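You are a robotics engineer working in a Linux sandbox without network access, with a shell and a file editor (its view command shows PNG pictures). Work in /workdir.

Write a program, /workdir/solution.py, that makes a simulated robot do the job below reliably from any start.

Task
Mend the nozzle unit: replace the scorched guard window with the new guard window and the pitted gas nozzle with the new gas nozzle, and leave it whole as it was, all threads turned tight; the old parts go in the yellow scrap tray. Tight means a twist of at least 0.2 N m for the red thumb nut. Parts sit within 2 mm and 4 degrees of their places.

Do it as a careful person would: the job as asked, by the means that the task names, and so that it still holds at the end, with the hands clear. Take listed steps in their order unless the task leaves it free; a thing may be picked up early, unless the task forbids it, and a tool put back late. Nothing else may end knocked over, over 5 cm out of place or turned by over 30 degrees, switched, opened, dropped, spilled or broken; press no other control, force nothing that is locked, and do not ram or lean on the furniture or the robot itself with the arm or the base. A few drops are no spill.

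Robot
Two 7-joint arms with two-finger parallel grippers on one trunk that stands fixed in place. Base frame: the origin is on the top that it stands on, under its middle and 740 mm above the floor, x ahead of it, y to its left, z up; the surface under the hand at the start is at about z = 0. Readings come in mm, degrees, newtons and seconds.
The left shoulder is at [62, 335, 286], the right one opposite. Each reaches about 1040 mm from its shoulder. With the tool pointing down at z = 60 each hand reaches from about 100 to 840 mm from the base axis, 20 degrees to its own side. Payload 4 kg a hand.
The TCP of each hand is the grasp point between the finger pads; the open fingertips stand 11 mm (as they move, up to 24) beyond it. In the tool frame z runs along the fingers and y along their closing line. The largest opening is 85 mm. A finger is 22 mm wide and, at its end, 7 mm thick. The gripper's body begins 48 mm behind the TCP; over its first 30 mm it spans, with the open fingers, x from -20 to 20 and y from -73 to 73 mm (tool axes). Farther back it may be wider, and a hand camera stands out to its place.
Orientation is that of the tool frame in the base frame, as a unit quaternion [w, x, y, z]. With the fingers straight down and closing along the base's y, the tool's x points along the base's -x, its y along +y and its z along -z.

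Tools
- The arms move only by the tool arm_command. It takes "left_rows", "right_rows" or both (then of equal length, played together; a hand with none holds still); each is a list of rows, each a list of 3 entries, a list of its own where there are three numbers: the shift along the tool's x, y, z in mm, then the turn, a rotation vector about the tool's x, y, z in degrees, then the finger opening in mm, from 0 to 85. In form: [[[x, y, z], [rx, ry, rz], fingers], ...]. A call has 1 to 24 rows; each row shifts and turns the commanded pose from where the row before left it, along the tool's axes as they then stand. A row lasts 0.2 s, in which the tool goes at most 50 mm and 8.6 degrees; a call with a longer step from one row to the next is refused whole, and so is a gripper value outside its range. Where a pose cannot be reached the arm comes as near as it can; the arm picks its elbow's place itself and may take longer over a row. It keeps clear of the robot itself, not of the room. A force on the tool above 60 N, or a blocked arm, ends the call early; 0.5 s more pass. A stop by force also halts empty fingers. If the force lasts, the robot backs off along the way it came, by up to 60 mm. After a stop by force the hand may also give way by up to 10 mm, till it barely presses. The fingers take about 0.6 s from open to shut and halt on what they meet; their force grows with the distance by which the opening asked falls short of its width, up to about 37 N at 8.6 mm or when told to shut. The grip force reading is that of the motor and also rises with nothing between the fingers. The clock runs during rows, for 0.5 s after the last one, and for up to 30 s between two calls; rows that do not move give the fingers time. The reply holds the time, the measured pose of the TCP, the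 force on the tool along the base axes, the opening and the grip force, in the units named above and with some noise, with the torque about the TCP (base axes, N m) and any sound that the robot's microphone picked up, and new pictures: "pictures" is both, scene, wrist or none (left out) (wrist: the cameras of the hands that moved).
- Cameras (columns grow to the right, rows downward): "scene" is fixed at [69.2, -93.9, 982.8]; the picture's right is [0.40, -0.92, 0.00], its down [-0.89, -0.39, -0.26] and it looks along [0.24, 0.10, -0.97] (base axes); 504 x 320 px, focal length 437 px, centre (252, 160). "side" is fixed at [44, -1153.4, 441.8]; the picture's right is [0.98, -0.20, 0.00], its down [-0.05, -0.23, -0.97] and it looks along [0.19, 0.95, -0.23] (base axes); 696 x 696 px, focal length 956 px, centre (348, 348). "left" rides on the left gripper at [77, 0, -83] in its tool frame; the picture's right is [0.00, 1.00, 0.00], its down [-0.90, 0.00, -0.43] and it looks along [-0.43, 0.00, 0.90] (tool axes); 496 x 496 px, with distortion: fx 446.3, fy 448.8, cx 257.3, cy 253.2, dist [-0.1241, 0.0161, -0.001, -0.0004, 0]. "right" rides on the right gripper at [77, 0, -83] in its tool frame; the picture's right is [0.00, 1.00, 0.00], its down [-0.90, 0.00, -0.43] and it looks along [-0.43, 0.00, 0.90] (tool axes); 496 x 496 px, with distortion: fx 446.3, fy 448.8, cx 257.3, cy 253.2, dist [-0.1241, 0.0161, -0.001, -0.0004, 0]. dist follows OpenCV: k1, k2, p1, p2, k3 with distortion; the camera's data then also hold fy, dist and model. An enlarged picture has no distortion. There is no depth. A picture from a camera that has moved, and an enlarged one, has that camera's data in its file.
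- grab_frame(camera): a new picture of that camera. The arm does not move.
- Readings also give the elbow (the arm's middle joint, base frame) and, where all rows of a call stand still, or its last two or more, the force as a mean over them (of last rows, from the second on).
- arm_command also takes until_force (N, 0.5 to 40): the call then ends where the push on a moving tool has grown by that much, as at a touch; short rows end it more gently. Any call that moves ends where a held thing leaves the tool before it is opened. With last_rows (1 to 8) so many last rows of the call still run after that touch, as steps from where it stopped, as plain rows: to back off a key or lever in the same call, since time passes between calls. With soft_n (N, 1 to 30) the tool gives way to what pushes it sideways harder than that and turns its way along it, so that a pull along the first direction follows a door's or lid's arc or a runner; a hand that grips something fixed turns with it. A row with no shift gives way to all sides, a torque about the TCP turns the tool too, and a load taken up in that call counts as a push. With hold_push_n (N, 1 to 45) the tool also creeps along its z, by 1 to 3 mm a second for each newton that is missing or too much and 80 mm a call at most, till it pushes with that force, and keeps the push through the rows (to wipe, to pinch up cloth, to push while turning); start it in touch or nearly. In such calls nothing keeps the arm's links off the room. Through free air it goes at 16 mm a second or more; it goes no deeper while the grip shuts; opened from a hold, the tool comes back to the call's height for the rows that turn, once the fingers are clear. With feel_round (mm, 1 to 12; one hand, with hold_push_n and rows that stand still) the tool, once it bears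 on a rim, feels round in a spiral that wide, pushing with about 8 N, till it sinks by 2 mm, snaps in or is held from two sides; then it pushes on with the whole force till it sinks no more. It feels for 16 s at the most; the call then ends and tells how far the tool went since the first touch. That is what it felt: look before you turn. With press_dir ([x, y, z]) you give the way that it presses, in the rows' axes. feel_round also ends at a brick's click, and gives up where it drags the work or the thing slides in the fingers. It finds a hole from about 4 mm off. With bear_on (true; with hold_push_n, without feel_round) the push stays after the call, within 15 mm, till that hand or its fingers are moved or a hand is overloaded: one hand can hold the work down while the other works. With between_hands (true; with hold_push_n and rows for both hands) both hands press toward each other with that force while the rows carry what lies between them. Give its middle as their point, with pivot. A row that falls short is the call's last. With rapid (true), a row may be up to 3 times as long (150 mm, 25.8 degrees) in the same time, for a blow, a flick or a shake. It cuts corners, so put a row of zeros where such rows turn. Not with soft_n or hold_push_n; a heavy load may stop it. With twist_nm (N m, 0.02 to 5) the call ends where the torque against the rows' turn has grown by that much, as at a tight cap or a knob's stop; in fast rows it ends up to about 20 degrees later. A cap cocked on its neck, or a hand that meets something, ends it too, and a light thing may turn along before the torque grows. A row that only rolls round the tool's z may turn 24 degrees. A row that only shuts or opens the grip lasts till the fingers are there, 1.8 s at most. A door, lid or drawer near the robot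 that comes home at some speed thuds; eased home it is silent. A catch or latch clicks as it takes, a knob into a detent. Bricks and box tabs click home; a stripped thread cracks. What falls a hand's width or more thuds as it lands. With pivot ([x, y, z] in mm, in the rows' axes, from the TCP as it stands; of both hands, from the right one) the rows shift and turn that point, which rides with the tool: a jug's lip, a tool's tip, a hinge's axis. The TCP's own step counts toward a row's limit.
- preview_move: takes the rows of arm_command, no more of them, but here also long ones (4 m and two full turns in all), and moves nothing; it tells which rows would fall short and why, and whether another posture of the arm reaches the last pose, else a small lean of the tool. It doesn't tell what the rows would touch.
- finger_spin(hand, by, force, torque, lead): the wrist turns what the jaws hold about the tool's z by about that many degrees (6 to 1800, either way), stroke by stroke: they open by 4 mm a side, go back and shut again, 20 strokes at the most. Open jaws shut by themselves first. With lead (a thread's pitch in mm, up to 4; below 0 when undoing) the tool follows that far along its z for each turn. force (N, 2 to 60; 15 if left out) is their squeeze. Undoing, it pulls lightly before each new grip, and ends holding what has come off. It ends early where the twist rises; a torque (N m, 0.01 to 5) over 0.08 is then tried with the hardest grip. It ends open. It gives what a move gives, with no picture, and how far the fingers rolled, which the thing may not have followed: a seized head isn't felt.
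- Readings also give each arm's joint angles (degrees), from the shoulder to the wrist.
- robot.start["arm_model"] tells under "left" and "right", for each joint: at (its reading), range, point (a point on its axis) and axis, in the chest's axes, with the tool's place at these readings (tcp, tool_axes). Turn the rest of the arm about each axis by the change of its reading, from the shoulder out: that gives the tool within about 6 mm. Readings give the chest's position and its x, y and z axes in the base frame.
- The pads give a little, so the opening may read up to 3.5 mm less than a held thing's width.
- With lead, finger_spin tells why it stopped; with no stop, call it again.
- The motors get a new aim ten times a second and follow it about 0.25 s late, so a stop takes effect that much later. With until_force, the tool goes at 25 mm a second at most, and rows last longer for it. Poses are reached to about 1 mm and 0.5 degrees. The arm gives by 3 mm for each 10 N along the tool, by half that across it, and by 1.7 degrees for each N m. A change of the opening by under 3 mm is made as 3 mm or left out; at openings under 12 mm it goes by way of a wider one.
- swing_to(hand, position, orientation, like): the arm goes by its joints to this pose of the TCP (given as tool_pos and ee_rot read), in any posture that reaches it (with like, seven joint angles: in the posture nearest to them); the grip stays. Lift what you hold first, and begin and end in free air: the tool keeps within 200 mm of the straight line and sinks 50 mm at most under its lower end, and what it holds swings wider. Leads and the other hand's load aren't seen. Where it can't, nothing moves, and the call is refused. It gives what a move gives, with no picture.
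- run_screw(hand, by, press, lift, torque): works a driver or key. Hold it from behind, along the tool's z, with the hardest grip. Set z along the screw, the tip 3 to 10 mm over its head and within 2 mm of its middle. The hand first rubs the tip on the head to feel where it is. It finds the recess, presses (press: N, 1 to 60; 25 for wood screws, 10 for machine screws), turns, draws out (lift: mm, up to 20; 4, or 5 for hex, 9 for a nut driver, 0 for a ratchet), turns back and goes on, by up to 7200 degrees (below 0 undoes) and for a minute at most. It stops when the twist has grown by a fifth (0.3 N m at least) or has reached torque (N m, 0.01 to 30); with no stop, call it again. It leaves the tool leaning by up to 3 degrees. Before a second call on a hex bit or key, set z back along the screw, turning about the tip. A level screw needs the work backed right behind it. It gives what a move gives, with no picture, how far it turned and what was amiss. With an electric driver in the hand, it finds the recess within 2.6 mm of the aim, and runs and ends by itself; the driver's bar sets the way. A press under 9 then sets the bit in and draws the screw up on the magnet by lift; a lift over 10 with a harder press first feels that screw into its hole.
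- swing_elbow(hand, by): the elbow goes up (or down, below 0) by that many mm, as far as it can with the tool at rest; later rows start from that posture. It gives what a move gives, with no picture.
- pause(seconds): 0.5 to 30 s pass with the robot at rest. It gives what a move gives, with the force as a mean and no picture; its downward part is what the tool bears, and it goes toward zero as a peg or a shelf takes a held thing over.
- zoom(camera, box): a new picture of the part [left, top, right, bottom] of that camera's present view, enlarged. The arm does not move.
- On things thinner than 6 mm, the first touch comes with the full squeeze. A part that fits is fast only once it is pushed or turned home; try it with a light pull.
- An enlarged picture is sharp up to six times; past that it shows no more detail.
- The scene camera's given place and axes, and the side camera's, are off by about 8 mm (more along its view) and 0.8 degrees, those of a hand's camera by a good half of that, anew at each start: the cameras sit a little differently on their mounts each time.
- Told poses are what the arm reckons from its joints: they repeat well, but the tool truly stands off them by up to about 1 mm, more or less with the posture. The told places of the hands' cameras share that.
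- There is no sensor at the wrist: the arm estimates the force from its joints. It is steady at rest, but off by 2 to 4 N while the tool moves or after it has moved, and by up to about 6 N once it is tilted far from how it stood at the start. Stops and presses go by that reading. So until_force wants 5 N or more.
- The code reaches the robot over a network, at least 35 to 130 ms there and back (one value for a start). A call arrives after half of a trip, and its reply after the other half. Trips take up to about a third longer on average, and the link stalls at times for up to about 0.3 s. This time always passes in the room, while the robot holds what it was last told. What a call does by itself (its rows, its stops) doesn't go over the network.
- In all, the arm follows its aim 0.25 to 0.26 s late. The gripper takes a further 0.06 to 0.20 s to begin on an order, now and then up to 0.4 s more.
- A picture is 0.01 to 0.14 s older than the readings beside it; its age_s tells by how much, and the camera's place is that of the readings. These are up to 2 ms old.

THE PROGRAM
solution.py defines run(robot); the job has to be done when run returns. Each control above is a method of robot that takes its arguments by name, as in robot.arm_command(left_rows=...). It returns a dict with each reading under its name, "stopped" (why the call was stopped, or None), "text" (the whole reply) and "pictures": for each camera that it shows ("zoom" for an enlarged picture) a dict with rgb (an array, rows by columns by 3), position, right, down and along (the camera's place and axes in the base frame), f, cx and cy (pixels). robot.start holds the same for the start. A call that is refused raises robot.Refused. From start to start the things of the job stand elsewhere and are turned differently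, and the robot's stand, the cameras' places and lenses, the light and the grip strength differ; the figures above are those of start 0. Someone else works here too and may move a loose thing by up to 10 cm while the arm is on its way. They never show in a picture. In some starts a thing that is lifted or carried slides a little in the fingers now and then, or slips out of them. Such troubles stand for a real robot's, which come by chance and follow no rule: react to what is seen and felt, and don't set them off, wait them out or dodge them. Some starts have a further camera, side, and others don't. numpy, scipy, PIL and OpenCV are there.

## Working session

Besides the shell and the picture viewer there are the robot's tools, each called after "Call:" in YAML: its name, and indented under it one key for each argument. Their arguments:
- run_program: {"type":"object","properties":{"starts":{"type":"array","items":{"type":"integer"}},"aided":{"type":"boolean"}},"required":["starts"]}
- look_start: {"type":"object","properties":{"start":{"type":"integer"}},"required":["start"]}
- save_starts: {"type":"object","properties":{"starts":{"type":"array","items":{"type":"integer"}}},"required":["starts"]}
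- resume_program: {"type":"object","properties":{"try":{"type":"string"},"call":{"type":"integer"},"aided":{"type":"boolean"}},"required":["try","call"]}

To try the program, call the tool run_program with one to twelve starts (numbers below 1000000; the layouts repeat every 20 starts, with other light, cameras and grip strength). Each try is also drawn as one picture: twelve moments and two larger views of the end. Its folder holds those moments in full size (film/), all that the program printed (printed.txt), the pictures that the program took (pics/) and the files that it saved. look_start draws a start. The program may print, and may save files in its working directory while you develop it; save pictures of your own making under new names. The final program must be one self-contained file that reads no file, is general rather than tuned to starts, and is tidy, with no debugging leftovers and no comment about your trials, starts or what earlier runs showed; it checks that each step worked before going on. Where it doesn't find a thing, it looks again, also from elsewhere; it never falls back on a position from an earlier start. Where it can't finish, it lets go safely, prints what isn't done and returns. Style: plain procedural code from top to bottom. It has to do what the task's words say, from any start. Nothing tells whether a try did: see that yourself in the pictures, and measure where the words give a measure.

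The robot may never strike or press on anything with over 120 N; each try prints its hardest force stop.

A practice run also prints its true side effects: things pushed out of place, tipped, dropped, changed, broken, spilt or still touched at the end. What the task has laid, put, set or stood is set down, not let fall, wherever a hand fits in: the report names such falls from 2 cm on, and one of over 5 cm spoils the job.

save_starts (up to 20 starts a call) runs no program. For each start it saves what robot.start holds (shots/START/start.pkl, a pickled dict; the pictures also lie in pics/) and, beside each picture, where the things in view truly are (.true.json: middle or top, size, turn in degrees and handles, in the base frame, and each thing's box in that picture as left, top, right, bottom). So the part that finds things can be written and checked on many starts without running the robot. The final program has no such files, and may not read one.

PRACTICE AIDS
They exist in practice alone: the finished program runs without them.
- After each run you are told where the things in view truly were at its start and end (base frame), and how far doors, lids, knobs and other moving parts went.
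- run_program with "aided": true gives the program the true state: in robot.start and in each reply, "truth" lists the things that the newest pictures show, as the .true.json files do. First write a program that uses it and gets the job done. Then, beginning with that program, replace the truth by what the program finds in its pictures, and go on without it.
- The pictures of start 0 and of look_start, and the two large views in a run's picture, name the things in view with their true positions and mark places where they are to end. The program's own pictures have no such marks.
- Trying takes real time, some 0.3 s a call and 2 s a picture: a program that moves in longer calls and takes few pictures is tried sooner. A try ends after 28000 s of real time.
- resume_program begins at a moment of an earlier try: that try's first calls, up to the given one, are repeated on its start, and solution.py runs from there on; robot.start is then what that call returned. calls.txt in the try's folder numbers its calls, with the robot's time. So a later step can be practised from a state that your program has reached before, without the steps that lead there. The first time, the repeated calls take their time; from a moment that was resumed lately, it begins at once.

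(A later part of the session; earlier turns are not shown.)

Call:
run_program:
  starts: [60,80,100,120,140,160,180,200,220,240,260,280]
  aided: true

```text
start 60: the program ran to its end; ended at 574 s after 258 calls; force stops 0; side effects: none; picture: runs/006_start60/film.png
truly, at the start (base frame, mm): new guard window middle [378.0, 48.0, 7.0], turned -26.0 degrees; cross jet block middle [285.0, -20.0, 79.0], turned -90.0 degrees; new gas nozzle middle [288.0, 184.0, 24.0], turned -98.0 degrees; nozzle retainer middle [285.0, -20.0, 95.0], turned -90.0 degrees; red thumb nut middle [285.0, 32.0, 106.0], turned -90.0 degrees; red thumb nut middle [285.0, -72.0, 106.0], turned -90.0 degrees; pitted gas nozzle middle [285.0, -20.0, 110.0], turned -90.0 degrees; yellow scrap tray top [267.0, -229.0, 4.0], turned -108.0 degrees; nozzle unit leaflet middle [548.0, -19.0, 133.0], turned -82.0 degrees; yellow scrap tray middle [267.0, -229.0, 15.0], turned -108.0 degrees
truly, at the end (base frame, mm): new guard window middle [285.0, -20.0, 69.0], turned -31.0 degrees; cross jet block middle [285.0, -20.0, 79.0], turned -90.0 degrees; new gas nozzle middle [284.0, -20.0, 110.0], turned -99.0 degrees; nozzle retainer middle [285.0, -20.0, 95.0], turned -90.0 degrees; red thumb nut middle [285.0, 32.0, 106.0], turned -85.0 degrees; red thumb nut middle [285.0, -72.0, 106.0], turned 111.0 degrees; scorched guard window middle [295.0, -204.0, 11.0], turned -18.0 degrees; pitted gas nozzle middle [289.0, -257.0, 28.0], turned -15.0 degrees; yellow scrap tray top [267.0, -229.0, 4.0], turned -108.0 degrees; yellow scrap tray middle [267.0, -229.0, 15.0], turned -108.0 degrees; nozzle unit leaflet middle [548.0, -19.0, 133.0], turned -82.0 degrees

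start 80: the program ran to its end; ended at 559 s after 267 calls; force stops 0; side effects: none; picture: runs/006_start80/film.png
truly, at the start (base frame, mm): new guard window middle [378.0, 48.0, 7.0], turned -26.0 degrees; cross jet block middle [285.0, -20.0, 79.0], turned -90.0 degrees; new gas nozzle middle [288.0, 184.0, 24.0], turned -98.0 degrees; nozzle retainer middle [285.0, -20.0, 95.0], turned -90.0 degrees; red thumb nut middle [285.0, 32.0, 106.0], turned -90.0 degrees; red thumb nut middle [285.0, -72.0, 106.0], turned -90.0 degrees; pitted gas nozzle middle [285.0, -20.0, 110.0], turned -90.0 degrees; yellow scrap tray top [267.0, -229.0, 4.0], turned -108.0 degrees; nozzle unit leaflet middle [548.0, -19.0, 133.0], turned -82.0 degrees; yellow scrap tray middle [267.0, -229.0, 15.0], turned -108.0 degrees
truly, at the end (base frame, mm): new guard window middle [285.0, -20.0, 69.0], turned -26.0 degrees; cross jet block middle [285.0, -20.0, 79.0], turned -90.0 degrees; new gas nozzle middle [285.0, -20.0, 110.0], turned -95.0 degrees; nozzle retainer middle [196.0, 146.0, 3.0], turned -88.0 degrees; red thumb nut middle [285.0, 32.0, 106.0], turned -63.0 degrees; red thumb nut middle [285.0, -72.0, 106.0], turned 168.0 degrees; scorched guard window middle [295.0, -205.0, 11.0], turned -18.0 degrees; pitted gas nozzle middle [290.0, -257.0, 28.0], turned -15.0 degrees; yellow scrap tray top [267.0, -229.0, 4.0], turned -108.0 degrees; yellow scrap tray middle [267.0, -229.0, 15.0], turned -108.0 degrees; nozzle unit leaflet middle [548.0, -19.0, 133.0], turned -82.0 degrees

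start 100: the program ran to its end; ended at 579 s after 270 calls; force stops 0; side effects: none; picture: runs/006_start100/film.png
truly, at the start (base frame, mm): new guard window middle [378.0, 48.0, 7.0], turned -26.0 degrees; cross jet block middle [285.0, -20.0, 79.0], turned -90.0 degrees; new gas nozzle middle [287.0, 184.0, 24.0], turned -98.0 degrees; nozzle retainer middle [285.0, -20.0, 95.0], turned -90.0 degrees; red thumb nut middle [285.0, 32.0, 106.0], turned -90.0 degrees; red thumb nut middle [285.0, -72.0, 106.0], turned -90.0 degrees; pitted gas nozzle middle [285.0, -20.0, 110.0], turned -90.0 degrees; yellow scrap tray top [267.0, -229.0, 4.0], turned -108.0 degrees; yellow scrap tray middle [267.0, -229.0, 15.0], turned -108.0 degrees; nozzle unit leaflet middle [548.0, -19.0, 133.0], turned -82.0 degrees
truly, at the end (base frame, mm): new guard window middle [285.0, -19.0, 69.0], turned -27.0 degrees; cross jet block middle [285.0, -20.0, 79.0], turned -90.0 degrees; new gas nozzle middle [285.0, -20.0, 110.0], turned -95.0 degrees; nozzle retainer middle [101.0, 146.0, 3.0], turned -90.0 degrees; red thumb nut middle [285.0, 32.0, 106.0], turned -60.0 degrees; red thumb nut middle [285.0, -72.0, 106.0], turned -174.0 degrees; scorched guard window middle [297.0, -204.0, 11.0], turned -18.0 degrees; pitted gas nozzle middle [290.0, -256.0, 28.0], turned -14.0 degrees; yellow scrap tray top [267.0, -229.0, 4.0], turned -108.0 degrees; yellow scrap tray middle [267.0, -229.0, 15.0], turned -108.0 degrees; nozzle unit leaflet middle [548.0, -19.0, 133.0], turned -82.0 degrees

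start 120: the program ran to its end; ended at 562 s after 256 calls; force stops 0; side effects: none; picture: runs/006_start120/film.png
truly, at the start (base frame, mm): new guard window middle [378.0, 48.0, 7.0], turned -26.0 degrees; cross jet block middle [285.0, -20.0, 79.0], turned -90.0 degrees; new gas nozzle middle [288.0, 184.0, 24.0], turned -98.0 degrees; nozzle retainer middle [285.0, -20.0, 95.0], turned -90.0 degrees; red thumb nut middle [285.0, 32.0, 106.0], turned -90.0 degrees; red thumb nut middle [285.0, -72.0, 106.0], turned -90.0 degrees; pitted gas nozzle middle [285.0, -20.0, 110.0], turned -90.0 degrees; yellow scrap tray top [267.0, -229.0, 4.0], turned -108.0 degrees; nozzle unit leaflet middle [548.0, -19.0, 133.0], turned -82.0 degrees; yellow scrap tray middle [267.0, -229.0, 15.0], turned -108.0 degrees
truly, at the end (base frame, mm): new guard window middle [285.0, -20.0, 69.0], turned -27.0 degrees; cross jet block middle [285.0, -20.0, 79.0], turned -90.0 degrees; new gas nozzle middle [285.0, -20.0, 110.0], turned -98.0 degrees; nozzle retainer middle [285.0, -20.0, 95.0], turned -90.0 degrees; red thumb nut middle [285.0, 32.0, 106.0], turned -93.0 degrees; red thumb nut middle [285.0, -72.0, 106.0], turned -94.0 degrees; scorched guard window middle [296.0, -205.0, 11.0], turned -18.0 degrees; pitted gas nozzle middle [290.0, -257.0, 28.0], turned -17.0 degrees; yellow scrap tray top [267.0, -229.0, 4.0], turned -108.0 degrees; yellow scrap tray middle [267.0, -229.0, 15.0], turned -108.0 degrees; nozzle unit leaflet middle [548.0, -19.0, 133.0], turned -82.0 degrees

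start 140: the program ran to its end; ended at 529 s after 263 calls; force stops 0; side effects: none; picture: runs/006_start140/film.png
truly, at the start (base frame, mm): new guard window middle [378.0, 48.0, 7.0], turned -26.0 degrees; cross jet block middle [285.0, -20.0, 79.0], turned -90.0 degrees; new gas nozzle middle [288.0, 184.0, 24.0], turned -98.0 degrees; nozzle retainer middle [285.0, -20.0, 95.0], turned -90.0 degrees; red thumb nut middle [285.0, 32.0, 106.0], turned -90.0 degrees; red thumb nut middle [285.0, -72.0, 106.0], turned -90.0 degrees; pitted gas nozzle middle [285.0, -20.0, 110.0], turned -90.0 degrees; yellow scrap tray top [267.0, -229.0, 4.0], turned -108.0 degrees; nozzle unit leaflet middle [548.0, -19.0, 133.0], turned -82.0 degrees; yellow scrap tray middle [267.0, -229.0, 15.0], turned -108.0 degrees
truly, at the end (base frame, mm): new guard window middle [392.0, -39.0, 7.0], turned -33.0 degrees; cross jet block middle [285.0, -20.0, 79.0], turned -90.0 degrees; new gas nozzle middle [285.0, -20.0, 110.0], turned -98.0 degrees; nozzle retainer middle [285.0, -20.0, 95.0], turned -90.0 degrees; red thumb nut middle [285.0, 32.0, 106.0], turned -154.0 degrees; red thumb nut middle [285.0, -72.0, 106.0], turned -90.0 degrees; scorched guard window middle [294.0, -204.0, 11.0], turned -18.0 degrees; pitted gas nozzle middle [289.0, -257.0, 28.0], turned -14.0 degrees; yellow scrap tray top [267.0, -229.0, 4.0], turned -108.0 degrees; yellow scrap tray middle [267.0, -229.0, 15.0], turned -108.0 degrees; nozzle unit leaflet middle [548.0, -19.0, 133.0], turned -82.0 degrees

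start 160: the program ran to its end; ended at 624 s after 262 calls; force stops 0; side effects: none; picture: runs/006_start160/film.png
truly, at the start (base frame, mm): new guard window middle [378.0, 48.0, 7.0], turned -26.0 degrees; cross jet block middle [285.0, -20.0, 79.0], turned -90.0 degrees; new gas nozzle middle [287.0, 184.0, 24.0], turned -98.0 degrees; nozzle retainer middle [285.0, -20.0, 95.0], turned -90.0 degrees; red thumb nut middle [285.0, 32.0, 106.0], turned -90.0 degrees; red thumb nut middle [285.0, -72.0, 106.0], turned -90.0 degrees; pitted gas nozzle middle [285.0, -20.0, 110.0], turned -90.0 degrees; yellow scrap tray top [267.0, -229.0, 4.0], turned -108.0 degrees; nozzle unit leaflet middle [548.0, -19.0, 133.0], turned -82.0 degrees; yellow scrap tray middle [267.0, -229.0, 15.0], turned -108.0 degrees
truly, at the end (base frame, mm): new guard window middle [285.0, -19.0, 69.0], turned -27.0 degrees; cross jet block middle [285.0, -20.0, 79.0], turned -90.0 degrees; new gas nozzle middle [285.0, -20.0, 110.0], turned -99.0 degrees; nozzle retainer middle [285.0, -20.0, 95.0], turned -90.0 degrees; red thumb nut middle [285.0, 32.0, 106.0], turned -89.0 degrees; red thumb nut middle [285.0, -72.0, 106.0], turned -158.0 degrees; scorched guard window middle [295.0, -205.0, 11.0], turned -8.0 degrees; pitted gas nozzle middle [288.0, -257.0, 28.0], turned -17.0 degrees; yellow scrap tray top [267.0, -229.0, 4.0], turned -108.0 degrees; yellow scrap tray middle [267.0, -229.0, 15.0], turned -108.0 degrees; nozzle unit leaflet middle [548.0, -19.0, 133.0], turned -82.0 degrees

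start 180: the program ran to its end; ended at 614 s after 260 calls; force stops 0; side effects: none; picture: runs/006_start180/film.png
truly, at the start (base frame, mm): new guard window middle [378.0, 48.0, 7.0], turned -26.0 degrees; cross jet block middle [285.0, -20.0, 79.0], turned -90.0 degrees; new gas nozzle middle [288.0, 184.0, 24.0], turned -98.0 degrees; nozzle retainer middle [285.0, -20.0, 95.0], turned -90.0 degrees; red thumb nut middle [285.0, 32.0, 106.0], turned -90.0 degrees; red thumb nut middle [285.0, -72.0, 106.0], turned -90.0 degrees; pitted gas nozzle middle [285.0, -20.0, 110.0], turned -90.0 degrees; yellow scrap tray top [267.0, -229.0, 4.0], turned -108.0 degrees; nozzle unit leaflet middle [548.0, -19.0, 133.0], turned -82.0 degrees; yellow scrap tray middle [267.0, -229.0, 15.0], turned -108.0 degrees
truly, at the end (base frame, mm): new guard window middle [285.0, -20.0, 69.0], turned -26.0 degrees; cross jet block middle [285.0, -20.0, 79.0], turned -90.0 degrees; new gas nozzle middle [285.0, -20.0, 110.0], turned -99.0 degrees; nozzle retainer middle [285.0, -20.0, 95.0], turned -91.0 degrees; red thumb nut middle [180.0, 10.0, 8.0], turned 47.0 degrees; red thumb nut middle [285.0, -72.0, 106.0], turned -89.0 degrees; scorched guard window middle [295.0, -205.0, 11.0], turned -18.0 degrees; pitted gas nozzle middle [289.0, -258.0, 28.0], turned -15.0 degrees; yellow scrap tray top [267.0, -229.0, 4.0], turned -108.0 degrees; yellow scrap tray middle [267.0, -229.0, 15.0], turned -108.0 degrees; nozzle unit leaflet middle [548.0, -19.0, 133.0], turned -82.0 degrees

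start 200: the program ran to its end; ended at 596 s after 269 calls; force stops 0; side effects: none; picture: runs/006_start200/film.png
truly, at the start (base frame, mm): new guard window middle [378.0, 48.0, 7.0], turned -26.0 degrees; cross jet block middle [285.0, -20.0, 79.0], turned -90.0 degrees; new gas nozzle middle [287.0, 184.0, 24.0], turned -98.0 degrees; nozzle retainer middle [285.0, -20.0, 95.0], turned -90.0 degrees; red thumb nut middle [285.0, 32.0, 106.0], turned -90.0 degrees; red thumb nut middle [285.0, -72.0, 106.0], turned -90.0 degrees; pitted gas nozzle middle [285.0, -20.0, 110.0], turned -90.0 degrees; yellow scrap tray top [267.0, -229.0, 4.0], turned -108.0 degrees; nozzle unit leaflet middle [548.0, -19.0, 133.0], turned -82.0 degrees; yellow scrap tray middle [267.0, -229.0, 15.0], turned -108.0 degrees
truly, at the end (base frame, mm): new guard window middle [285.0, -20.0, 69.0], turned -26.0 degrees; cross jet block middle [285.0, -20.0, 79.0], turned -90.0 degrees; new gas nozzle middle [285.0, -20.0, 110.0], turned -98.0 degrees; nozzle retainer middle [207.0, 49.0, 3.0], turned -88.0 degrees; red thumb nut middle [285.0, 32.0, 106.0], turned -73.0 degrees; red thumb nut middle [285.0, -72.0, 106.0], turned -77.0 degrees; scorched guard window middle [294.0, -206.0, 11.0], turned -18.0 degrees; pitted gas nozzle middle [288.0, -258.0, 28.0], turned -15.0 degrees; yellow scrap tray top [267.0, -229.0, 4.0], turned -108.0 degrees; yellow scrap tray middle [267.0, -229.0, 15.0], turned -108.0 degrees; nozzle unit leaflet middle [548.0, -19.0, 133.0], turned -82.0 degrees

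start 220: the program ran to its end; ended at 535 s after 245 calls; force stops 0; side effects: none; picture: runs/006_start220/film.png
truly, at the start (base frame, mm): new guard window middle [378.0, 48.0, 7.0], turned -26.0 degrees; cross jet block middle [285.0, -20.0, 79.0], turned -90.0 degrees; new gas nozzle middle [287.0, 184.0, 24.0], turned -98.0 degrees; nozzle retainer middle [285.0, -20.0, 95.0], turned -90.0 degrees; red thumb nut middle [285.0, 32.0, 106.0], turned -90.0 degrees; red thumb nut middle [285.0, -72.0, 106.0], turned -90.0 degrees; pitted gas nozzle middle [285.0, -20.0, 110.0], turned -90.0 degrees; yellow scrap tray top [267.0, -229.0, 4.0], turned -108.0 degrees; nozzle unit leaflet middle [548.0, -19.0, 133.0], turned -82.0 degrees; yellow scrap tray middle [267.0, -229.0, 15.0], turned -108.0 degrees
truly, at the end (base frame, mm): new guard window middle [285.0, -20.0, 69.0], turned -27.0 degrees; cross jet block middle [285.0, -20.0, 79.0], turned -90.0 degrees; new gas nozzle middle [285.0, -19.0, 110.0], turned -98.0 degrees; nozzle retainer middle [285.0, -19.0, 95.0], turned -90.0 degrees; red thumb nut middle [285.0, 32.0, 106.0], turned -93.0 degrees; red thumb nut middle [285.0, -72.0, 109.0], turned -14.0 degrees; scorched guard window middle [294.0, -204.0, 11.0], turned -18.0 degrees; pitted gas nozzle middle [289.0, -257.0, 28.0], turned -15.0 degrees; yellow scrap tray top [267.0, -229.0, 4.0], turned -108.0 degrees; yellow scrap tray middle [267.0, -229.0, 15.0], turned -108.0 degrees; nozzle unit leaflet middle [548.0, -19.0, 133.0], turned -82.0 degrees

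start 240: the program ran to its end; ended at 495 s after 238 calls; force stops 0; side effects: none; picture: runs/006_start240/film.png
truly, at the start (base frame, mm): new guard window middle [378.0, 48.0, 7.0], turned -26.0 degrees; cross jet block middle [285.0, -20.0, 79.0], turned -90.0 degrees; new gas nozzle middle [288.0, 184.0, 24.0], turned -98.0 degrees; nozzle retainer middle [285.0, -20.0, 95.0], turned -90.0 degrees; red thumb nut middle [285.0, 32.0, 106.0], turned -90.0 degrees; red thumb nut middle [285.0, -72.0, 106.0], turned -90.0 degrees; pitted gas nozzle middle [285.0, -20.0, 110.0], turned -90.0 degrees; yellow scrap tray top [267.0, -229.0, 4.0], turned -108.0 degrees; nozzle unit leaflet middle [548.0, -19.0, 133.0], turned -82.0 degrees; yellow scrap tray middle [267.0, -229.0, 15.0], turned -108.0 degrees
truly, at the end (base frame, mm): new guard window middle [285.0, -20.0, 69.0], turned -26.0 degrees; cross jet block middle [285.0, -20.0, 79.0], turned -90.0 degrees; new gas nozzle middle [285.0, -20.0, 110.0], turned -98.0 degrees; nozzle retainer middle [285.0, -20.0, 95.0], turned -90.0 degrees; red thumb nut middle [285.0, 32.0, 110.0], turned -119.0 degrees; red thumb nut middle [285.0, -72.0, 107.0], turned -140.0 degrees; scorched guard window middle [295.0, -205.0, 11.0], turned -18.0 degrees; pitted gas nozzle middle [289.0, -257.0, 28.0], turned -16.0 degrees; yellow scrap tray top [267.0, -229.0, 4.0], turned -108.0 degrees; yellow scrap tray middle [267.0, -229.0, 15.0], turned -108.0 degrees; nozzle unit leaflet middle [548.0, -19.0, 133.0], turned -82.0 degrees

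start 260: the program ran to its end; ended at 603 s after 266 calls; force stops 0; side effects: retainer nut on the floor; picture: runs/006_start260/film.png
truly, at the start (base frame, mm): new guard window middle [378.0, 48.0, 7.0], turned -26.0 degrees; cross jet block middle [285.0, -20.0, 79.0], turned -90.0 degrees; new gas nozzle middle [288.0, 184.0, 24.0], turned -98.0 degrees; nozzle retainer middle [285.0, -20.0, 95.0], turned -90.0 degrees; red thumb nut middle [285.0, 32.0, 106.0], turned -90.0 degrees; red thumb nut middle [285.0, -72.0, 106.0], turned -90.0 degrees; pitted gas nozzle middle [285.0, -20.0, 110.0], turned -90.0 degrees; yellow scrap tray top [267.0, -229.0, 4.0], turned -108.0 degrees; nozzle unit leaflet middle [548.0, -19.0, 133.0], turned -82.0 degrees; yellow scrap tray middle [267.0, -229.0, 15.0], turned -108.0 degrees
truly, at the end (base frame, mm): new guard window middle [285.0, -20.0, 69.0], turned -26.0 degrees; cross jet block middle [285.0, -20.0, 79.0], turned -90.0 degrees; new gas nozzle middle [285.0, -20.0, 110.0], turned -99.0 degrees; nozzle retainer middle [285.0, -20.0, 95.0], turned -90.0 degrees; red thumb nut middle [285.0, 32.0, 108.0], turned -175.0 degrees; red thumb nut middle [-2547.0, -1375.0, -726.0], turned -178.0 degrees; scorched guard window middle [295.0, -205.0, 11.0], turned -28.0 degrees; pitted gas nozzle middle [288.0, -257.0, 28.0], turned -17.0 degrees; yellow scrap tray top [267.0, -229.0, 4.0], turned -108.0 degrees; yellow scrap tray middle [267.0, -229.0, 15.0], turned -108.0 degrees; nozzle unit leaflet middle [548.0, -19.0, 133.0], turned -82.0 degrees

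start 280: the program ran to its end; ended at 661 s after 281 calls; force stops 0; side effects: none; picture: runs/006_start280/film.png
truly, at the start (base frame, mm): new guard window middle [378.0, 48.0, 7.0], turned -26.0 degrees; cross jet block middle [285.0, -20.0, 79.0], turned -90.0 degrees; new gas nozzle middle [287.0, 184.0, 24.0], turned -98.0 degrees; nozzle retainer middle [285.0, -20.0, 95.0], turned -90.0 degrees; red thumb nut middle [285.0, 32.0, 106.0], turned -90.0 degrees; red thumb nut middle [285.0, -72.0, 106.0], turned -90.0 degrees; pitted gas nozzle middle [285.0, -20.0, 110.0], turned -90.0 degrees; yellow scrap tray top [267.0, -229.0, 4.0], turned -108.0 degrees; nozzle unit leaflet middle [548.0, -19.0, 133.0], turned -82.0 degrees; yellow scrap tray middle [267.0, -229.0, 15.0], turned -108.0 degrees
truly, at the end (base frame, mm): new guard window middle [285.0, -20.0, 69.0], turned -22.0 degrees; cross jet block middle [412.0, 175.0, 13.0], turned -78.0 degrees; new gas nozzle middle [285.0, -19.0, 100.0], turned -101.0 degrees; nozzle retainer middle [285.0, -19.0, 98.0], turned -90.0 degrees; red thumb nut middle [348.0, 55.0, 14.0], turned 1.0 degrees; red thumb nut middle [257.0, -100.0, 8.0], turned -33.0 degrees; scorched guard window middle [295.0, -206.0, 11.0], turned -18.0 degrees; pitted gas nozzle middle [291.0, -258.0, 28.0], turned -15.0 degrees; yellow scrap tray top [267.0, -229.0, 4.0], turned -108.0 degrees; yellow scrap tray middle [267.0, -229.0, 15.0], turned -108.0 degrees; nozzle unit leaflet middle [560.0, -21.0, 133.0], turned -85.0 degrees
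```

```bash
cd /workdir; for d in runs/006*; do echo == $d; grep -h "RESULT\|MOVED\|real\|crack\|thud\|left the\|slip" $d/out.txt | cut -c1-200 | sed 's/   RESULT//' | tr '\n' ';'; echo; done
```

```text
== runs/006_start100
 new guard off 0.8 short -0.6; block off 2.4 short 38.0; feel block short 0.2; feel2 block short 0.1; new gas off 1.8 short 5.3; feel new gas short -0.2; feel2 new gas short -0.2; retainer off 0.0 short 43.9; feel retainer short 44.1; retainer off 0 short 43.9; feel retainer short 43.8;   MOVED {'name': 'red thumb nut', 'centre': [168.0, -39.0, 8.0], 'size': [27.0, 27.0, 16.0], 'yaw': 52.0, 'tilt': 0, 'foot_top_z': [0.0, 16.0]} [170. -40.]; nut off 0.0 rose 0.0;   MOVED {'name': 'red thumb nut', 'centre': [169.0, -98.0, 8.0], 'size': [27.0, 27.0, 16.0], 'yaw': 55.0, 'tilt': 0, 'foot_top_z': [0.0, 16.0]} [ 170. -100.]; nut off 1.8 rose 0.0;real 818.4864690303802;
== runs/006_start120
 new guard off 1.8 short -0.2; block off 1.8 short 38.5; feel block short -0.5; feel2 block short -0.5; new gas off 0.8 short 0.2; retainer off 0.0 short -0.3;   MOVED {'name': 'red thumb nut', 'centre': [169.0, -39.0, 8.0], 'size': [27.0, 27.0, 16.0], 'yaw': 47.0, 'tilt': 0, 'foot_top_z': [0.0, 16.0]} [170. -40.]; nut off 1.3 rose 0.0; nut off 1.3 rose 0.0;real 870.9393725395203;
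== runs/006_start140
 new guard off 1.3 short -3.7;   MOVED {'name': 'cross jet block', 'centre': [379.0, 176.0, 13.0], 'size': [132.0, 54.0, 26.0], 'yaw': -90.0, 'tilt': 0, 'foot_top_z': [0.0, 26.0]} [380. 175.]; block off 0.8 short -0.4; new gas off 2.4 short 5.8; feel new gas short -0.1; feel2 new gas short -0.2;   MOVED {'name': 'nozzle retainer', 'centre': [174.0, 99.0, 3.0], 'size': [132.0, 54.0, 6.0], 'yaw': -90.0, 'tilt': 0, 'foot_top_z': [0.0, 6.0]} [175. 100.]; retainer off 0.0 short -0.0; nut off 1.8 rose 0.0; nut off 1.3 rose 0.0;real 797.7053151130676;
== runs/006_start160
 new guard off 1.3 short -0.2;   MOVED {'name': 'cross jet block', 'centre': [381.0, 176.0, 13.0], 'size': [132.0, 54.0, 26.0], 'yaw': -90.0, 'tilt': 0, 'foot_top_z': [0.0, 26.0]} [380. 175.]; block off 0.8 short 22.5; feel block short -0.6; feel2 block short -0.6; new gas off 0.0 short 6.3; feel new gas short 0.3; feel2 new gas short 0.3;   MOVED {'name': 'nozzle retainer', 'centre': [176.0, 101.0, 3.0], 'size': [132.0, 54.0, 6.0], 'yaw': -90.0, 'tilt': 0, 'foot_top_z': [0.0, 6.0]} [175. 100.]; retainer off 2.4 short 13.3; feel retainer short -0.0; feel2 retainer short -0.0; nut off 0.8 rose 0.0; nut off 1.8 rose 0.0;real 1005.5761616230011;
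== runs/006_start180
 new guard off 2.4 short 4.4; feel new guard short 0.7; feel2 new guard short 0.6;   MOVED {'name': 'cross jet block', 'centre': [381.0, 176.0, 13.0], 'size': [132.0, 54.0, 26.0], 'yaw': -90.0, 'tilt': 0, 'foot_top_z': [0.0, 26.0]} [380. 175.]; block off 0.8 short 39.1; feel block short 0.1; feel2 block short 0.1; new gas off 2.4 short 6.5; feel new gas short 1.1; feel2 new gas short 0.8;   MOVED {'name': 'nozzle retainer', 'centre': [177.0, 101.0, 3.0], 'size': [132.0, 54.0, 6.0], 'yaw': -90.0, 'tilt': 0, 'foot_top_z': [0.0, 6.0]} [175. 100.]; retainer off 1.3 short 1.3; nut off 0.8 rose 1.8000000000000114; nut off 1.8 rose 0.0;real 827.5107271671295;
== runs/006_start200
 new guard off 2.4 short 4.3; feel new guard short 0.6; feel2 new guard short 0.6; block off 1.8 short 16.1; feel block short -0.0; feel2 block short -0.2; new gas off 2.4 short -0.8;   MOVED {'name': 'nozzle retainer', 'centre': [177.0, 100.0, 3.0], 'size': [132.0, 54.0, 6.0], 'yaw': -90.0, 'tilt': 0, 'foot_top_z': [0.0, 6.0]} [175. 100.];   TEXT: stopped in row 3 (right hand): the held thing left the tool; the commanded pose is now the measured one; retainer off 0.0 short 44.3; feel retainer short 44.3; retainer off 0 short 44.1; feel retainer short 44.5;   MOVED {'name': 'red thumb nut', 'centre': [171.0, -41.0, 8.0], 'size': [27.0, 27.0, 16.0], 'yaw': 53.0, 'tilt': 0, 'foot_top_z': [0.0, 16.0]} [170. -40.]; nut off 2.4 rose 0.0;   MOVED {'name': 'red thumb nut', 'centre': [171.0, -101.0, 8.0], 'size': [27.0, 27.0, 16.0], 'yaw': 55.0, 'tilt': 0, 'foot_top_z': [0.0, 16.0]} [ 170. -100.]; nut off 1.8 rose 0.0;real 826.3925988674164;
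== runs/006_start220
 new guard off 1.8 short 0.5;   MOVED {'name': 'cross jet block', 'centre': [381.0, 176.0, 13.0], 'size': [132.0, 54.0, 26.0], 'yaw': -90.0, 'tilt': 0, 'foot_top_z': [0.0, 26.0]} [380. 175.]; block off 1.8 short 0.4; new gas off 1.3 short 0.0; retainer off 0.8 short -0.0; nut off 2.4 rose 0.0; nut off 1.3 rose 0.0;real 730.7525401115417;
== runs/006_start240
 new guard off 0.0 short 0.0; block off 0.8 short -0.0; new gas off 0.0 short 0.2; retainer off 0.0 short 0.1; nut off 0.0 rose 0.0; nut off 2.4 rose 0.09999999999999432;real 671.7678031921387;
== runs/006_start260
 new guard off 1.8 short 4.2; feel new guard short 0.3; feel2 new guard short 0.3;   MOVED {'name': 'cross jet block', 'centre': [381.0, 176.0, 13.0], 'size': [132.0, 54.0, 26.0], 'yaw': -90.0, 'tilt': 0, 'foot_top_z': [0.0, 26.0]} [380. 175.]; block off 0.0 short 33.0; feel block short 1.2; feel2 block short 1.3; new gas off 2.4 short 11.9; feel new gas short 8.2; new gas off 0 short 7.8; feel new gas short 7.9; retainer off 0.8 short 14.9; feel retainer short 1.8; feel2 retainer short 1.8; retainer off 0 short 43.7; feel retainer short 14.7; feel2 retainer short 14.7; nut off 1.3 rose 0.0; nut off 2.4 rose 0.8000000000000114;   TEXT: heard: thud, thud, thud;real 849.3223960399628;
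== runs/006_start280
   TEXT: stopped in row 4 (right hand): the held thing left the tool; the commanded pose is now the measured one; new guard off 1.8 short 0.2;   TEXT: stopped in row 6 (right hand): the held thing left the tool; the commanded pose is now the measured one; block off 0.8 short 7.5; feel block short 7.5; feel2 block short 7.4; block off 0 short 7.5; feel block short 7.4; feel2 block short 7.7; new gas off 1.8 short -4.8; retainer off 1.8 short 12.6; feel retainer short 3.0; feel2 retainer short 2.8; retainer off 0 short 4.3; feel retainer short 1.9; feel2 retainer short 1.9; nut off 2.4 rose 2.0999999999999943; nut off 0.8 rose 1.200000000000017;   TEXT: heard: thud | fingers rolled: 310.0 | strokes: 2 | stopped: the grip shut on nothing;real 873.9767942428589;
== runs/006_start60
 new guard off 2.4 short 4.0; feel new guard short 0.4; feel2 new guard short 0.3; block off 1.3 short 37.5; feel block short -1.5; feel2 block short -1.5; new gas off 0.8 short 0.3; retainer off 2.4 short 0.2; nut off 0.8 rose 0.0; nut off 2.4 rose 0.0;real 820.2865192890167;
== runs/006_start80
 new guard off 2.4 short 4.4; feel new guard short 0.4; feel2 new guard short 0.1;   MOVED {'name': 'cross jet block', 'centre': [381.0, 176.0, 13.0], 'size': [132.0, 54.0, 26.0], 'yaw': -90.0, 'tilt': 0, 'foot_top_z': [0.0, 26.0]} [380. 175.]; block off 2.4 short -1.2; new gas off 1.8 short -1.3;   TEXT: stopped in row 3 (right hand): the held thing left the tool; the commanded pose is now the measured one; retainer off 1.8 short 43.9; feel retainer short 45.3; retainer off 0 short 44.0; feel retainer short 44.1;   MOVED {'name': 'red thumb nut', 'centre': [169.0, -39.0, 8.0], 'size': [27.0, 27.0, 16.0], 'yaw': 48.0, 'tilt': 0, 'foot_top_z': [0.0, 16.0]} [170. -40.]; nut off 0.0 rose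 0.0; nut off 2.4 rose 0.0;real 790.0262615680695;
```

```bash
cd /workdir; for s in 80 100 140 180 200 280; do echo == $s; grep -h "HELD\|left the\|heard" runs/006_start$s/out.txt | awk '{$1=$1};1' | sed 's/HELD //; s/TEXT: stopped in row . (right hand): //; s/; the commanded.*//; s/tilt /t/; s/ op / o/; s/\[ /[/; s/gripped/\nG/' | cut -c1-60 | tr '\n' ';' | sed 's/;G/\nG/g' | tail -9 | cut -c1-420; echo; done
```

```text
== 80
G pitted [-0.2 -0.1 9. ] t0 o26.0;pitted [-0.2 0.3 9.6] t0 o26.0;pitted [-0.73 0.34 9.2 ] t0 o26.0;pitted [-1.11 0.15 9.5 ] t0 o26.0;
G block [0.2 -0.3 12.8] t0 o54.1;block [-0.1 -0.5 12.8] t0 o54.1;block [-0.2 0.1 12.2] t0 o54.1;block [0.2 0.1 13.2] t0 o54.1;
G scorched [0.2 0.4 21.2] t0 o42.0;scorched [-0.2 0.2 21.5] t0 o42.0;scorched [0.53 0.35 20.4 ] t0 o42.0;scorched [0.06 0.19 20.6 ] t0 o42.0;
G new guard [0.2 0.4 22.2] t0 o42.0;new guard [-0.7 -0.7 21.4] t0 o42.0;new guard [-0.9 -0.2 21.6] t0 o42.0;
G block [-0.1 0.1 12. ] t0 o54.1;block [-0.1 -0.4 11.5] t0 o54.1;block [0.3 -0.2 11.6] t0 o54.1;
G new gas [1.3 -0.3 8.4] t0 o25.7;new gas [0.9 -0. 8.1] t0 o25.7;new gas [0.9 -0.5 8. ] t0 o25.7;
G retainer [47. 22. 26.6] t0 o0.0;the held thing left the tool;retainer [47.2 21.6 74.1] t0 o0.0;retainer [165.7 -89.9 188.1] t0 o0.0;
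G nut [-0.5 0.3 19. ] t2 o27.5;nut [-0.2 -0.1 18.2] t2 o27.5;nut [0.04 -0.41 18.4 ] t2 o27.5;nut [-0.03 0.09 18.4 ] t0 o27.5;
G nut [-0. -0.5 18.1] t1 o28.1;nut [0.2 0.1 17.7] t1 o28.1;nut [0.02 0.32 18.2 ] t1 o28.1;nut [0.23 -0.46 18.4 ] t1 o28.1;

== 100
G pitted [0.2 -0.2 10.1] t0 o26.0;pitted [0.3 -0.1 10.1] t0 o26.0;pitted [-1.75 1.09 10.1 ] t0 o26.0;pitted [-1.37 1.92 9.5 ] t0 o26.0;
G block [0.3 -0.2 13.4] t0 o54.1;block [-0.4 -0.4 13.1] t0 o54.1;block [0.4 -0.5 13.3] t0 o54.1;block [-0.2 -0.3 13.7] t0 o54.1;
G scorched [0.1 -0.2 20.9] t0 o42.1;scorched [0.7 -0. 20.4] t0 o42.1;scorched [-0.74 1.29 20.5 ] t0 o42.1;scorched [-0.74 2.24 20.4 ] t0 o42.1;
G new guard [0.7 -0. 21.2] t0 o42.1;new guard [-0.4 -0.3 20.9] t0 o42.1;new guard [-0.4 -0.5 21.1] t0 o42.1;
G block [0.2 -0.8 13.5] t0 o54.1;block [-0.4 -0.7 13.3] t0 o54.1;block [0.2 -0.2 12.9] t0 o54.1;
G new gas [0.2 -1.5 9.4] t0 o25.5;new gas [0.5 -1.1 9.6] t0 o25.5;new gas [0.6 -0.6 8.9] t0 o25.5;
G retainer [44.2 -75.6 21. ] t0 o0.0;retainer [46.3 -73.7 187.3] t0 o0.0;retainer [166.5 -183.7 186.7] t0 o0.0;
G nut [0.4 1.7 17.8] t0 o28.1;nut [-0.7 1.1 18. ] t0 o28.1;nut [-1.21 1.58 17.2 ] t1 o28.1;nut [-0.08 1.67 16.2 ] t0 o27.6;
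G nut [0.4 1. 18.6] t3 o28.3;nut [0.1 1.1 18.1] t3 o28.3;nut [-1.43 1.48 18.2 ] t3 o28.3;nut [-1.46 1.99 18.2 ] t3 o28.3;

== 140
G pitted [-0. -0.1 9.8] t0 o25.8;pitted [0.3 -0.1 10. ] t0 o25.8;pitted [-0.13 -0.06 9.2 ] t0 o25.8;pitted [-0.1 0.35 9.8 ] t0 o25.8;
G block [-0. -0.4 13.4] t0 o54.1;block [-0.1 0.2 13.4] t0 o54.1;block [0.5 -0.8 14. ] t0 o54.1;block [0.1 -1. 14. ] t0 o54.1;
G scorched [0.4 -0.2 20.3] t0 o42.2;scorched [0.3 -0.1 20.1] t0 o42.2;scorched [0.57 0.13 19.6 ] t0 o42.2;scorched [0.95 0.01 19.5 ] t0 o42.2;
G new guard [-86.5 13.8 21.7] t0 o0.0;new guard [-87.2 14.4 183.4] t0 o0.0;new guard [-18.5 106.8 182.3] t0 o0.0;
G block [-0.1 -0.7 13.1] t0 o54.1;block [0.2 -0.2 13.3] t0 o54.1;block [-0.2 -0.3 13.3] t0 o54.1;
G new gas [0.7 -1. 9.9] t0 o25.5;new gas [0.7 -0.9 9.6] t0 o25.5;new gas [0.1 -0.1 10.1] t0 o25.5;
G retainer [0.6 -1. 18.6] t0 o54.1;retainer [0.1 -0. 18.9] t0 o54.1;retainer [0.2 0.4 18.5] t0 o54.1;
G nut [2.2 0.5 18.5] t1 o27.5;nut [1.6 0.4 18.6] t1 o27.5;nut [1.66 0.71 18.1 ] t1 o27.5;nut [1.36 0.07 18.2 ] t1 o27.5;
G nut [0.6 0.1 19.6] t1 o27.9;nut [0.6 0.6 19.3] t1 o27.9;nut [0.26 0.17 19.3 ] t1 o27.9;nut [1.24 0.02 19.1 ] t0 o27.5;

== 180
G pitted [0.2 1. 9.6] t0 o25.9;pitted [-0.3 0.4 9.4] t0 o25.9;pitted [0.66 0.1 9.3 ] t0 o25.9;pitted [0.45 -0.57 10. ] t0 o25.9;
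G block [0.4 0.3 13.6] t0 o54.1;block [0.6 0.5 13.7] t0 o54.1;block [0.1 1.2 13.2] t0 o54.1;block [-0.2 1.5 13.7] t0 o54.1;
G scorched [0.3 0.2 20.8] t0 o41.9;scorched [0.3 0.2 20.8] t0 o41.9;scorched [0.03 -0.22 20.6 ] t0 o41.9;scorched [0.41 -0.03 20.7 ] t0 o41.9;
G new guard [0.1 0.4 22.1] t0 o41.9;new guard [-0.9 0.8 22. ] t1 o41.9;new guard [-0.5 0.4 22.6] t0 o41.9;
G block [0.7 0.7 13.1] t0 o54.1;block [0.2 0.7 12.8] t0 o54.1;block [0.7 -0. 13.1] t0 o54.1;
G new gas [0. 0.8 10.3] t0 o25.6;new gas [0.2 0.9 10.2] t0 o25.6;new gas [0.3 1. 11. ] t0 o25.6;
G retainer [-1.6 0.8 19.7] t0 o54.1;retainer [-1.9 1. 20. ] t0 o54.1;retainer [-1.8 0.7 19.8] t0 o54.1;
G nut [-10.2 47.9 19. ] t0 o0.0;nut [-9.6 51.4 181.8] t0 o0.0;nut [105.72 15.07 183.3 ] t0 o0.0;nut [105.98 14.95 120.8 ] t0 o0.0;
G nut [-0.4 0. 17.7] t0 o28.0;nut [0. 0.6 17.9] t0 o28.0;nut [0.14 0.24 17.9 ] t0 o28.0;nut [-0.03 0.1 17. ] t0 o28.0;

== 200
G pitted [-0.2 0.2 9.7] t0 o26.0;pitted [0.4 0.5 9.9] t0 o26.0;pitted [-0.06 -0.51 10. ] t0 o26.0;pitted [-0.06 -0.82 10.2 ] t0 o26.0;
G block [-0. -0.2 13. ] t0 o54.0;block [0.5 0.1 12.9] t0 o54.0;block [0.5 -0. 13.2] t0 o54.0;block [0.2 0.4 13.3] t0 o54.0;
G scorched [-0.2 -0.2 21.8] t0 o42.0;scorched [0.3 0.3 21.6] t0 o42.0;scorched [0.35 -0.22 21.7 ] t0 o42.0;scorched [0.2 -0.69 21.8 ] t0 o42.0;
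G new guard [0.2 -0.2 22. ] t0 o42.0;new guard [0.5 -0.1 21.6] t0 o42.0;new guard [0.1 0.3 22.5] t0 o42.0;
G block [0. 0.5 13.8] t0 o54.0;block [0.7 -0. 13.9] t0 o54.0;block [-0.1 -0.1 14. ] t0 o54.0;
G new gas [1.4 0.7 8.9] t0 o25.6;new gas [1.4 0.9 8.5] t0 o25.6;new gas [2. 0.1 9.1] t0 o25.6;
G retainer [-51.5 28.9 26.4] t0 o0.0;the held thing left the tool;retainer [-50.2 28.9 72.3] t0 o0.0;retainer [68.6 -77.5 190.2] t0 o0.0;
G nut [1.7 -1.2 17.9] t1 o28.0;nut [1.2 -0.8 18.2] t1 o28.0;nut [2.22 -0.26 17.6 ] t1 o28.0;nut [1.86 -1.02 17.8 ] t0 o28.0;
G nut [0.6 -1.1 19.5] t1 o28.0;nut [0.5 -0.9 20. ] t1 o28.0;nut [1.45 -1.16 20.3 ] t1 o28.0;nut [0.92 -1.1 20. ] t1 o28.0;

== 280
G pitted [-0.4 0.4 9.9] t0 o26.0;pitted [-0.6 0.5 9.5] t0 o26.0;pitted [-0.6 -0.23 10.4 ] t0 o26.0;pitted [-1.23 0.09 10.4 ] t0 o26.0;
G block [0.5 0.3 13.3] t0 o54.0;block [0.3 0.5 12.7] t0 o54.0;block [0.2 0.5 13.1] t0 o54.0;block [1. 1.2 13. ] t0 o54.0;
G scorched [0.4 0.3 20.9] t0 o42.0;scorched [0.2 0.1 20.9] t0 o42.0;scorched [0.7 -0.44 20.5 ] t0 o42.0;scorched [0.13 -0.25 21.1 ] t0 o42.0;
G new guard [0.3 0.4 21.8] t0 o42.0;new guard [-0.3 0.9 21.5] t0 o42.0;new guard [0.3 0.8 22.1] t0 o42.0;
G block [1.4 0.2 13.4] t0 o54.0;the held thing left the tool;block [0.1 32. 129.9] t0 o0.0;block [194.9 126.1 177.6] t0 o0.0;
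G new gas [0.7 0.3 9.7] t0 o25.6;new gas [0.2 0.9 9.7] t0 o25.6;new gas [0.9 0.8 9.5] t0 o25.6;
G retainer [-1.3 0.4 19. ] t0 o54.3;retainer [-1.5 -0.1 19.1] t0 o54.3;retainer [-1. 0.7 18.6] t0 o54.3;
G nut [1.6 -0.9 13.8] t93 o16.0;nut [2.1 -1.4 13.7] t93 o16.0;nut [2.66 -1.16 13.2 ] t93 o16.0;nut [2.01 -1.72 13.9 ] t93 o16.0;
G nut [-3.7 -1.3 22.6] t0 o28.3;nut [-4.3 -1.9 22.2] t1 o28.3;nut [-3.68 -1.71 22.9 ] t0 o28.3;nut [-3.81 -1.23 21.6 ] t4 o27.9;TEXT: heard: thud | fingers rolled: 310.0 | strokes: 2 | sto;
```

```bash
cd /workdir; echo 280; grep -n -B12 -A4 "held thing left" runs/006_start280/out.txt | cut -c1-175 | head -64; echo 80;  grep -B9 -A1 "gripped retainer \[47" runs/006_start80/out.txt | cut -c1-175; echo 140; grep -B8 -A1 "gripped new guard" runs/006_start140/out.txt | cut -c1-175
```

```text
280
71-[] t=177.3 r p=[285.  -19.8 190.4] e=[0.  0.2 0.4] hd=90.0 F=[-1.3, 1.2, -0.4] Tz=-0.08 op=68.4 ff=0.1 j7=9.5 
72-[] t=178.0 r p=[284.4 -19.4 183.9] e=[-0.6  0.6  0.2] hd=90.2 F=[0.0, 0.0, -0.5] Tz=-0.05 op=68.4 ff=0.2 j7=9.0 
73-[] t=179.0 r p=[284.9 -20.6 125.7] e=[-0.1 -0.6 -0. ] hd=90.2 F=[0.5, 1.3, 1.5] Tz=-0.04 op=68.4 ff=0.1 j7=3.9 
74-[at] t=180.3 r p=[285.2 -20.3 113.4] e=[ 0.2 -0.3 -0.3] hd=90.2 F=[0.7, 0.3, -0.1] Tz=-0.1 op=68.4 ff=0.0 j7=2.7 
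75-   BEFORE GRIP [285.0, -20.0, 95.0] [285. -20.]
76-[grip 0] t=182.0 r p=[284.9 -20.4 113.4] e=[-0.1 -0.4 -0.3] hd=89.7 F=[2.0, -0.2, 0.3] Tz=-0.04 op=54.0 ff=35.9 j7=2.4 
77-   HELD gripped retainer [ 0.4  0.1 18.4] tilt 0 op 54.0
78-[] t=183.5 r p=[285.5 -20.4 175.7] e=[ 0.5 -0.4  0.7] hd=89.7 F=[1.2, 1.2, -2.1] Tz=-0.04 op=54.0 ff=35.8 j7=7.9 
79-[] t=184.3 r p=[285.2 -20.5 180.2] e=[ 0.07 -0.4   0.2 ] hd=89.7 F=[0.4, -0.1, -0.6] Tz=0.01 op=54.0 ff=35.8 j7=8.3 
80-   HELD  retainer [ 0.5  0.8 18.2] tilt 0 op 54.0
81-[] t=186.4 r p=[175.4  99.7 180.4] e=[ 0.4 -0.3  0.4] hd=89.7 F=[-1.0, 0.8, -2.5] Tz=-0.08 op=54.0 ff=36.3 j7=-11.4 
82-   HELD  retainer [ 0.3  0.6 18.4] tilt 0 op 54.0
83:   TEXT: stopped in row 4 (right hand): the held thing left the tool; the commanded pose is now the measured one
84-[] t=187.9 r p=[175.3  99.8  43.1] e=[ 0.3 -0.2  0. ] hd=90.2 F=[1.4, 0.7, -0.5] Tz=-0.15 op=0.0 ff=27.3 j7=-21.5 STOP
85-   HELD  retainer [-1.8 -5.3 40.1] tilt 0 op 0.0
86-   TEXT: stopped in row 5 (right hand): the force on the tool changed by as much as was asked; the commanded pose now lies on the row's line, as far along as the tool got
87-[put] t=189.3 r p=[174.7  99.1  29.7] e=[-0.3 -0.9  0. ] hd=90.2 F=[-0.4, -0.3, 1.2] Tz=-0.03 op=0.0 ff=27.8 j7=-22.5 STOP
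--
167-   RESULT new guard off 1.8 short 0.2
168-[grip 56] t=261.7 r p=[283.7 -21.3  91. ] e=[-0.29  0.19  0.1 ] hd=90.3 F=[1.4, 0.0, 0.0] Tz=0.13 op=56.4 ff=0.1 j7=1.7 
169-[] t=262.7 r p=[285.1 -20.1 171.1] e=[ 0.1 -0.1  0.4] hd=90.4 F=[-0.2, -0.2, -0.4] Tz=0.03 op=56.4 ff=0.1 j7=10.0 
170-      T new guard window [285.0, -20.0, 69.0] -27.0 0 [62.0, 76.0]
171-[] t=263.5 r p=[285.4 -20.2 190. ] e=[ 0.38 -0.18  0.  ] hd=90.3 F=[0.3, 2.1, -1.3] Tz=-0.09 op=56.4 ff=0.0 j7=11.9 
172-[] t=265.1 r p=[379.1 175.1 188.5] e=[-0.9  0.1 -1.5] hd=90.2 F=[-1.3, -0.1, -0.1] Tz=-0.1 op=68.4 ff=0.1 j7=13.9 
173-[] t=266.3 r p=[379.3 175.2  96.5] e=[-0.7  0.2  0.3] hd=90.3 F=[0.3, 0.1, 1.5] Tz=-0.01 op=68.4 ff=0.0 j7=11.2 
174-[] t=267.3 r p=[380.  174.9  38.5] e=[ 0.  -0.1  0.3] hd=90.2 F=[-1.2, 0.7, -0.2] Tz=0.08 op=68.4 ff=0.0 j7=9.1 
175-[at] t=268.6 r p=[379.9 174.4  25.2] e=[-0.1 -0.6 -1. ] hd=90.2 F=[-0.9, 0.0, 0.3] Tz=0.03 op=68.4 ff=0.0 j7=8.8 
176-   BEFORE GRIP [380.0, 176.0, 13.0] [380. 175.]
177-[grip 0] t=270.2 r p=[379.8 174.6  26.4] e=[-0.2 -0.4  0.2] hd=90.2 F=[-0.5, -0.2, 0.3] Tz=0.04 op=54.0 ff=36.5 j7=8.9 
178-   HELD gripped block [ 1.4  0.2 13.4] tilt 0 op 54.0
179:   TEXT: stopped in row 6 (right hand): the held thing left the tool; the commanded pose is now the measured one
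180-[] t=272.0 r p=[380.  174.9 142.9] e=[ 0.  -0.1  0. ] hd=90.2 F=[0.3, 1.1, 1.2] Tz=0.04 op=0.0 ff=26.8 j7=12.2 STOP
181-   HELD  block [  0.1  32.  129.9] tilt 0 op 0.0
182-[] t=274.3 r p=[285.9 -19.9 190.6] e=[0.9 0.1 0.6] hd=90.2 F=[-0.8, -0.1, -0.6] Tz=0.06 op=0.0 ff=26.6 j7=11.8 
183-   HELD  block [194.9 126.1 177.6] tilt 0 op 0.0
80
[] t=295.9 r p=[285.6 -19.9 200.2] e=[0.6  0.1  0.43] hd=90.2 F=[0.1, -0.4, -0.5] Tz=-0.02 op=44.9 ff=0.0 j7=9.8 
      T new gas nozzle [285.0, -21.0, 110.0] -98.0 0 [86.0, 134.0]
[] t=296.7 r p=[285.5 -19.7 190.8] e=[0.35 0.28 0.8 ] hd=90.2 F=[-0.1, -0.4, 0.7] Tz=0.07 op=44.9 ff=0.0 j7=9.1 
[] t=298.0 r p=[174.   99.9 189. ] e=[-1.  -0.1 -1. ] hd=90.2 F=[0.5, -1.1, 1.7] Tz=0.01 op=68.9 ff=0.1 j7=-11.6 
[] t=299.2 r p=[174.1  97.7  90.8] e=[-0.9 -2.3 -0.9] hd=90.3 F=[-1.5, -1.3, 1.1] Tz=0.05 op=68.9 ff=0.1 j7=-17.4 
[] t=300.2 r p=[174.1  97.8  33.5] e=[-0.9 -2.2 -0.2] hd=90.2 F=[0.9, -0.2, 0.7] Tz=0.02 op=68.9 ff=0.1 j7=-22.3 
[at] t=301.4 r p=[174.8  98.4  22.6] e=[-0.2 -1.6  0.9] hd=90.3 F=[-0.3, -1.2, 3.5] Tz=0.04 op=68.9 ff=0.0 j7=-23.2 
   BEFORE GRIP [204.0, 145.0, 3.0] [175. 100.]
[grip 0] t=302.9 r p=[175.  101.   29.6] e=[0.  1.  7.9] hd=90.4 F=[-0.4, -1.5, 15.9] Tz=0.24 op=0.0 ff=30.8 j7=-22.9 
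   HELD gripped retainer [47.  22.  26.6] tilt 0 op 0.0
   TEXT: stopped in row 3 (right hand): the held thing left the tool; the commanded pose is now the measured one
140
      T scorched guard window [294.0, -204.0, 11.0] -18.0 0 [4.0, 18.0]
[] t=237.4 r p=[ 294.7 -205.5  189.8] e=[-0.12 -0.5  -0.2 ] hd=161.8 F=[-0.3, -0.4, -1.2] Tz=-0.02 op=50.3 ff=0.1 j7=79.6 
[] t=239.9 r p=[378.3  48.  189.6] e=[ 0.3  0.  -0.4] hd=90.0 F=[0.0, -0.8, -0.7] Tz=0.01 op=58.5 ff=0.1 j7=12.5 
[] t=241.2 r p=[378.8  47.9  98. ] e=[ 0.8 -0.1 -0.7] hd=89.9 F=[0.3, 0.7, -0.3] Tz=0.09 op=58.5 ff=0.0 j7=6.9 
[] t=242.2 r p=[378.3  47.5  40.7] e=[ 0.3 -0.5  0. ] hd=89.9 F=[-0.3, 0.2, 0.3] Tz=-0.01 op=58.5 ff=0.1 j7=3.8 
[at] t=243.6 r p=[378.2  47.6  28.6] e=[ 0.2 -0.4 -0.1] hd=89.9 F=[-0.2, 0.2, 0.3] Tz=0.19 op=58.5 ff=0.1 j7=2.4 
   BEFORE GRIP [392.0, -39.0, 7.0] [378.  48.]
[grip 0] t=244.9 r p=[378.2  47.5  28.7] e=[ 0.2 -0.5  0. ] hd=89.9 F=[-0.2, 0.2, 0.3] Tz=0.19 op=0.0 ff=38.2 j7=2.4 
   HELD gripped new guard [-86.5  13.8  21.7] tilt 0 op 0.0
[] t=246.9 r p=[377.6  48.2 190.4] e=[-0.4  0.2  0.4] hd=89.9 F=[0.3, 1.1, -0.2] Tz=-0.06 op=0.0 ff=38.5 j7=11.6 
```

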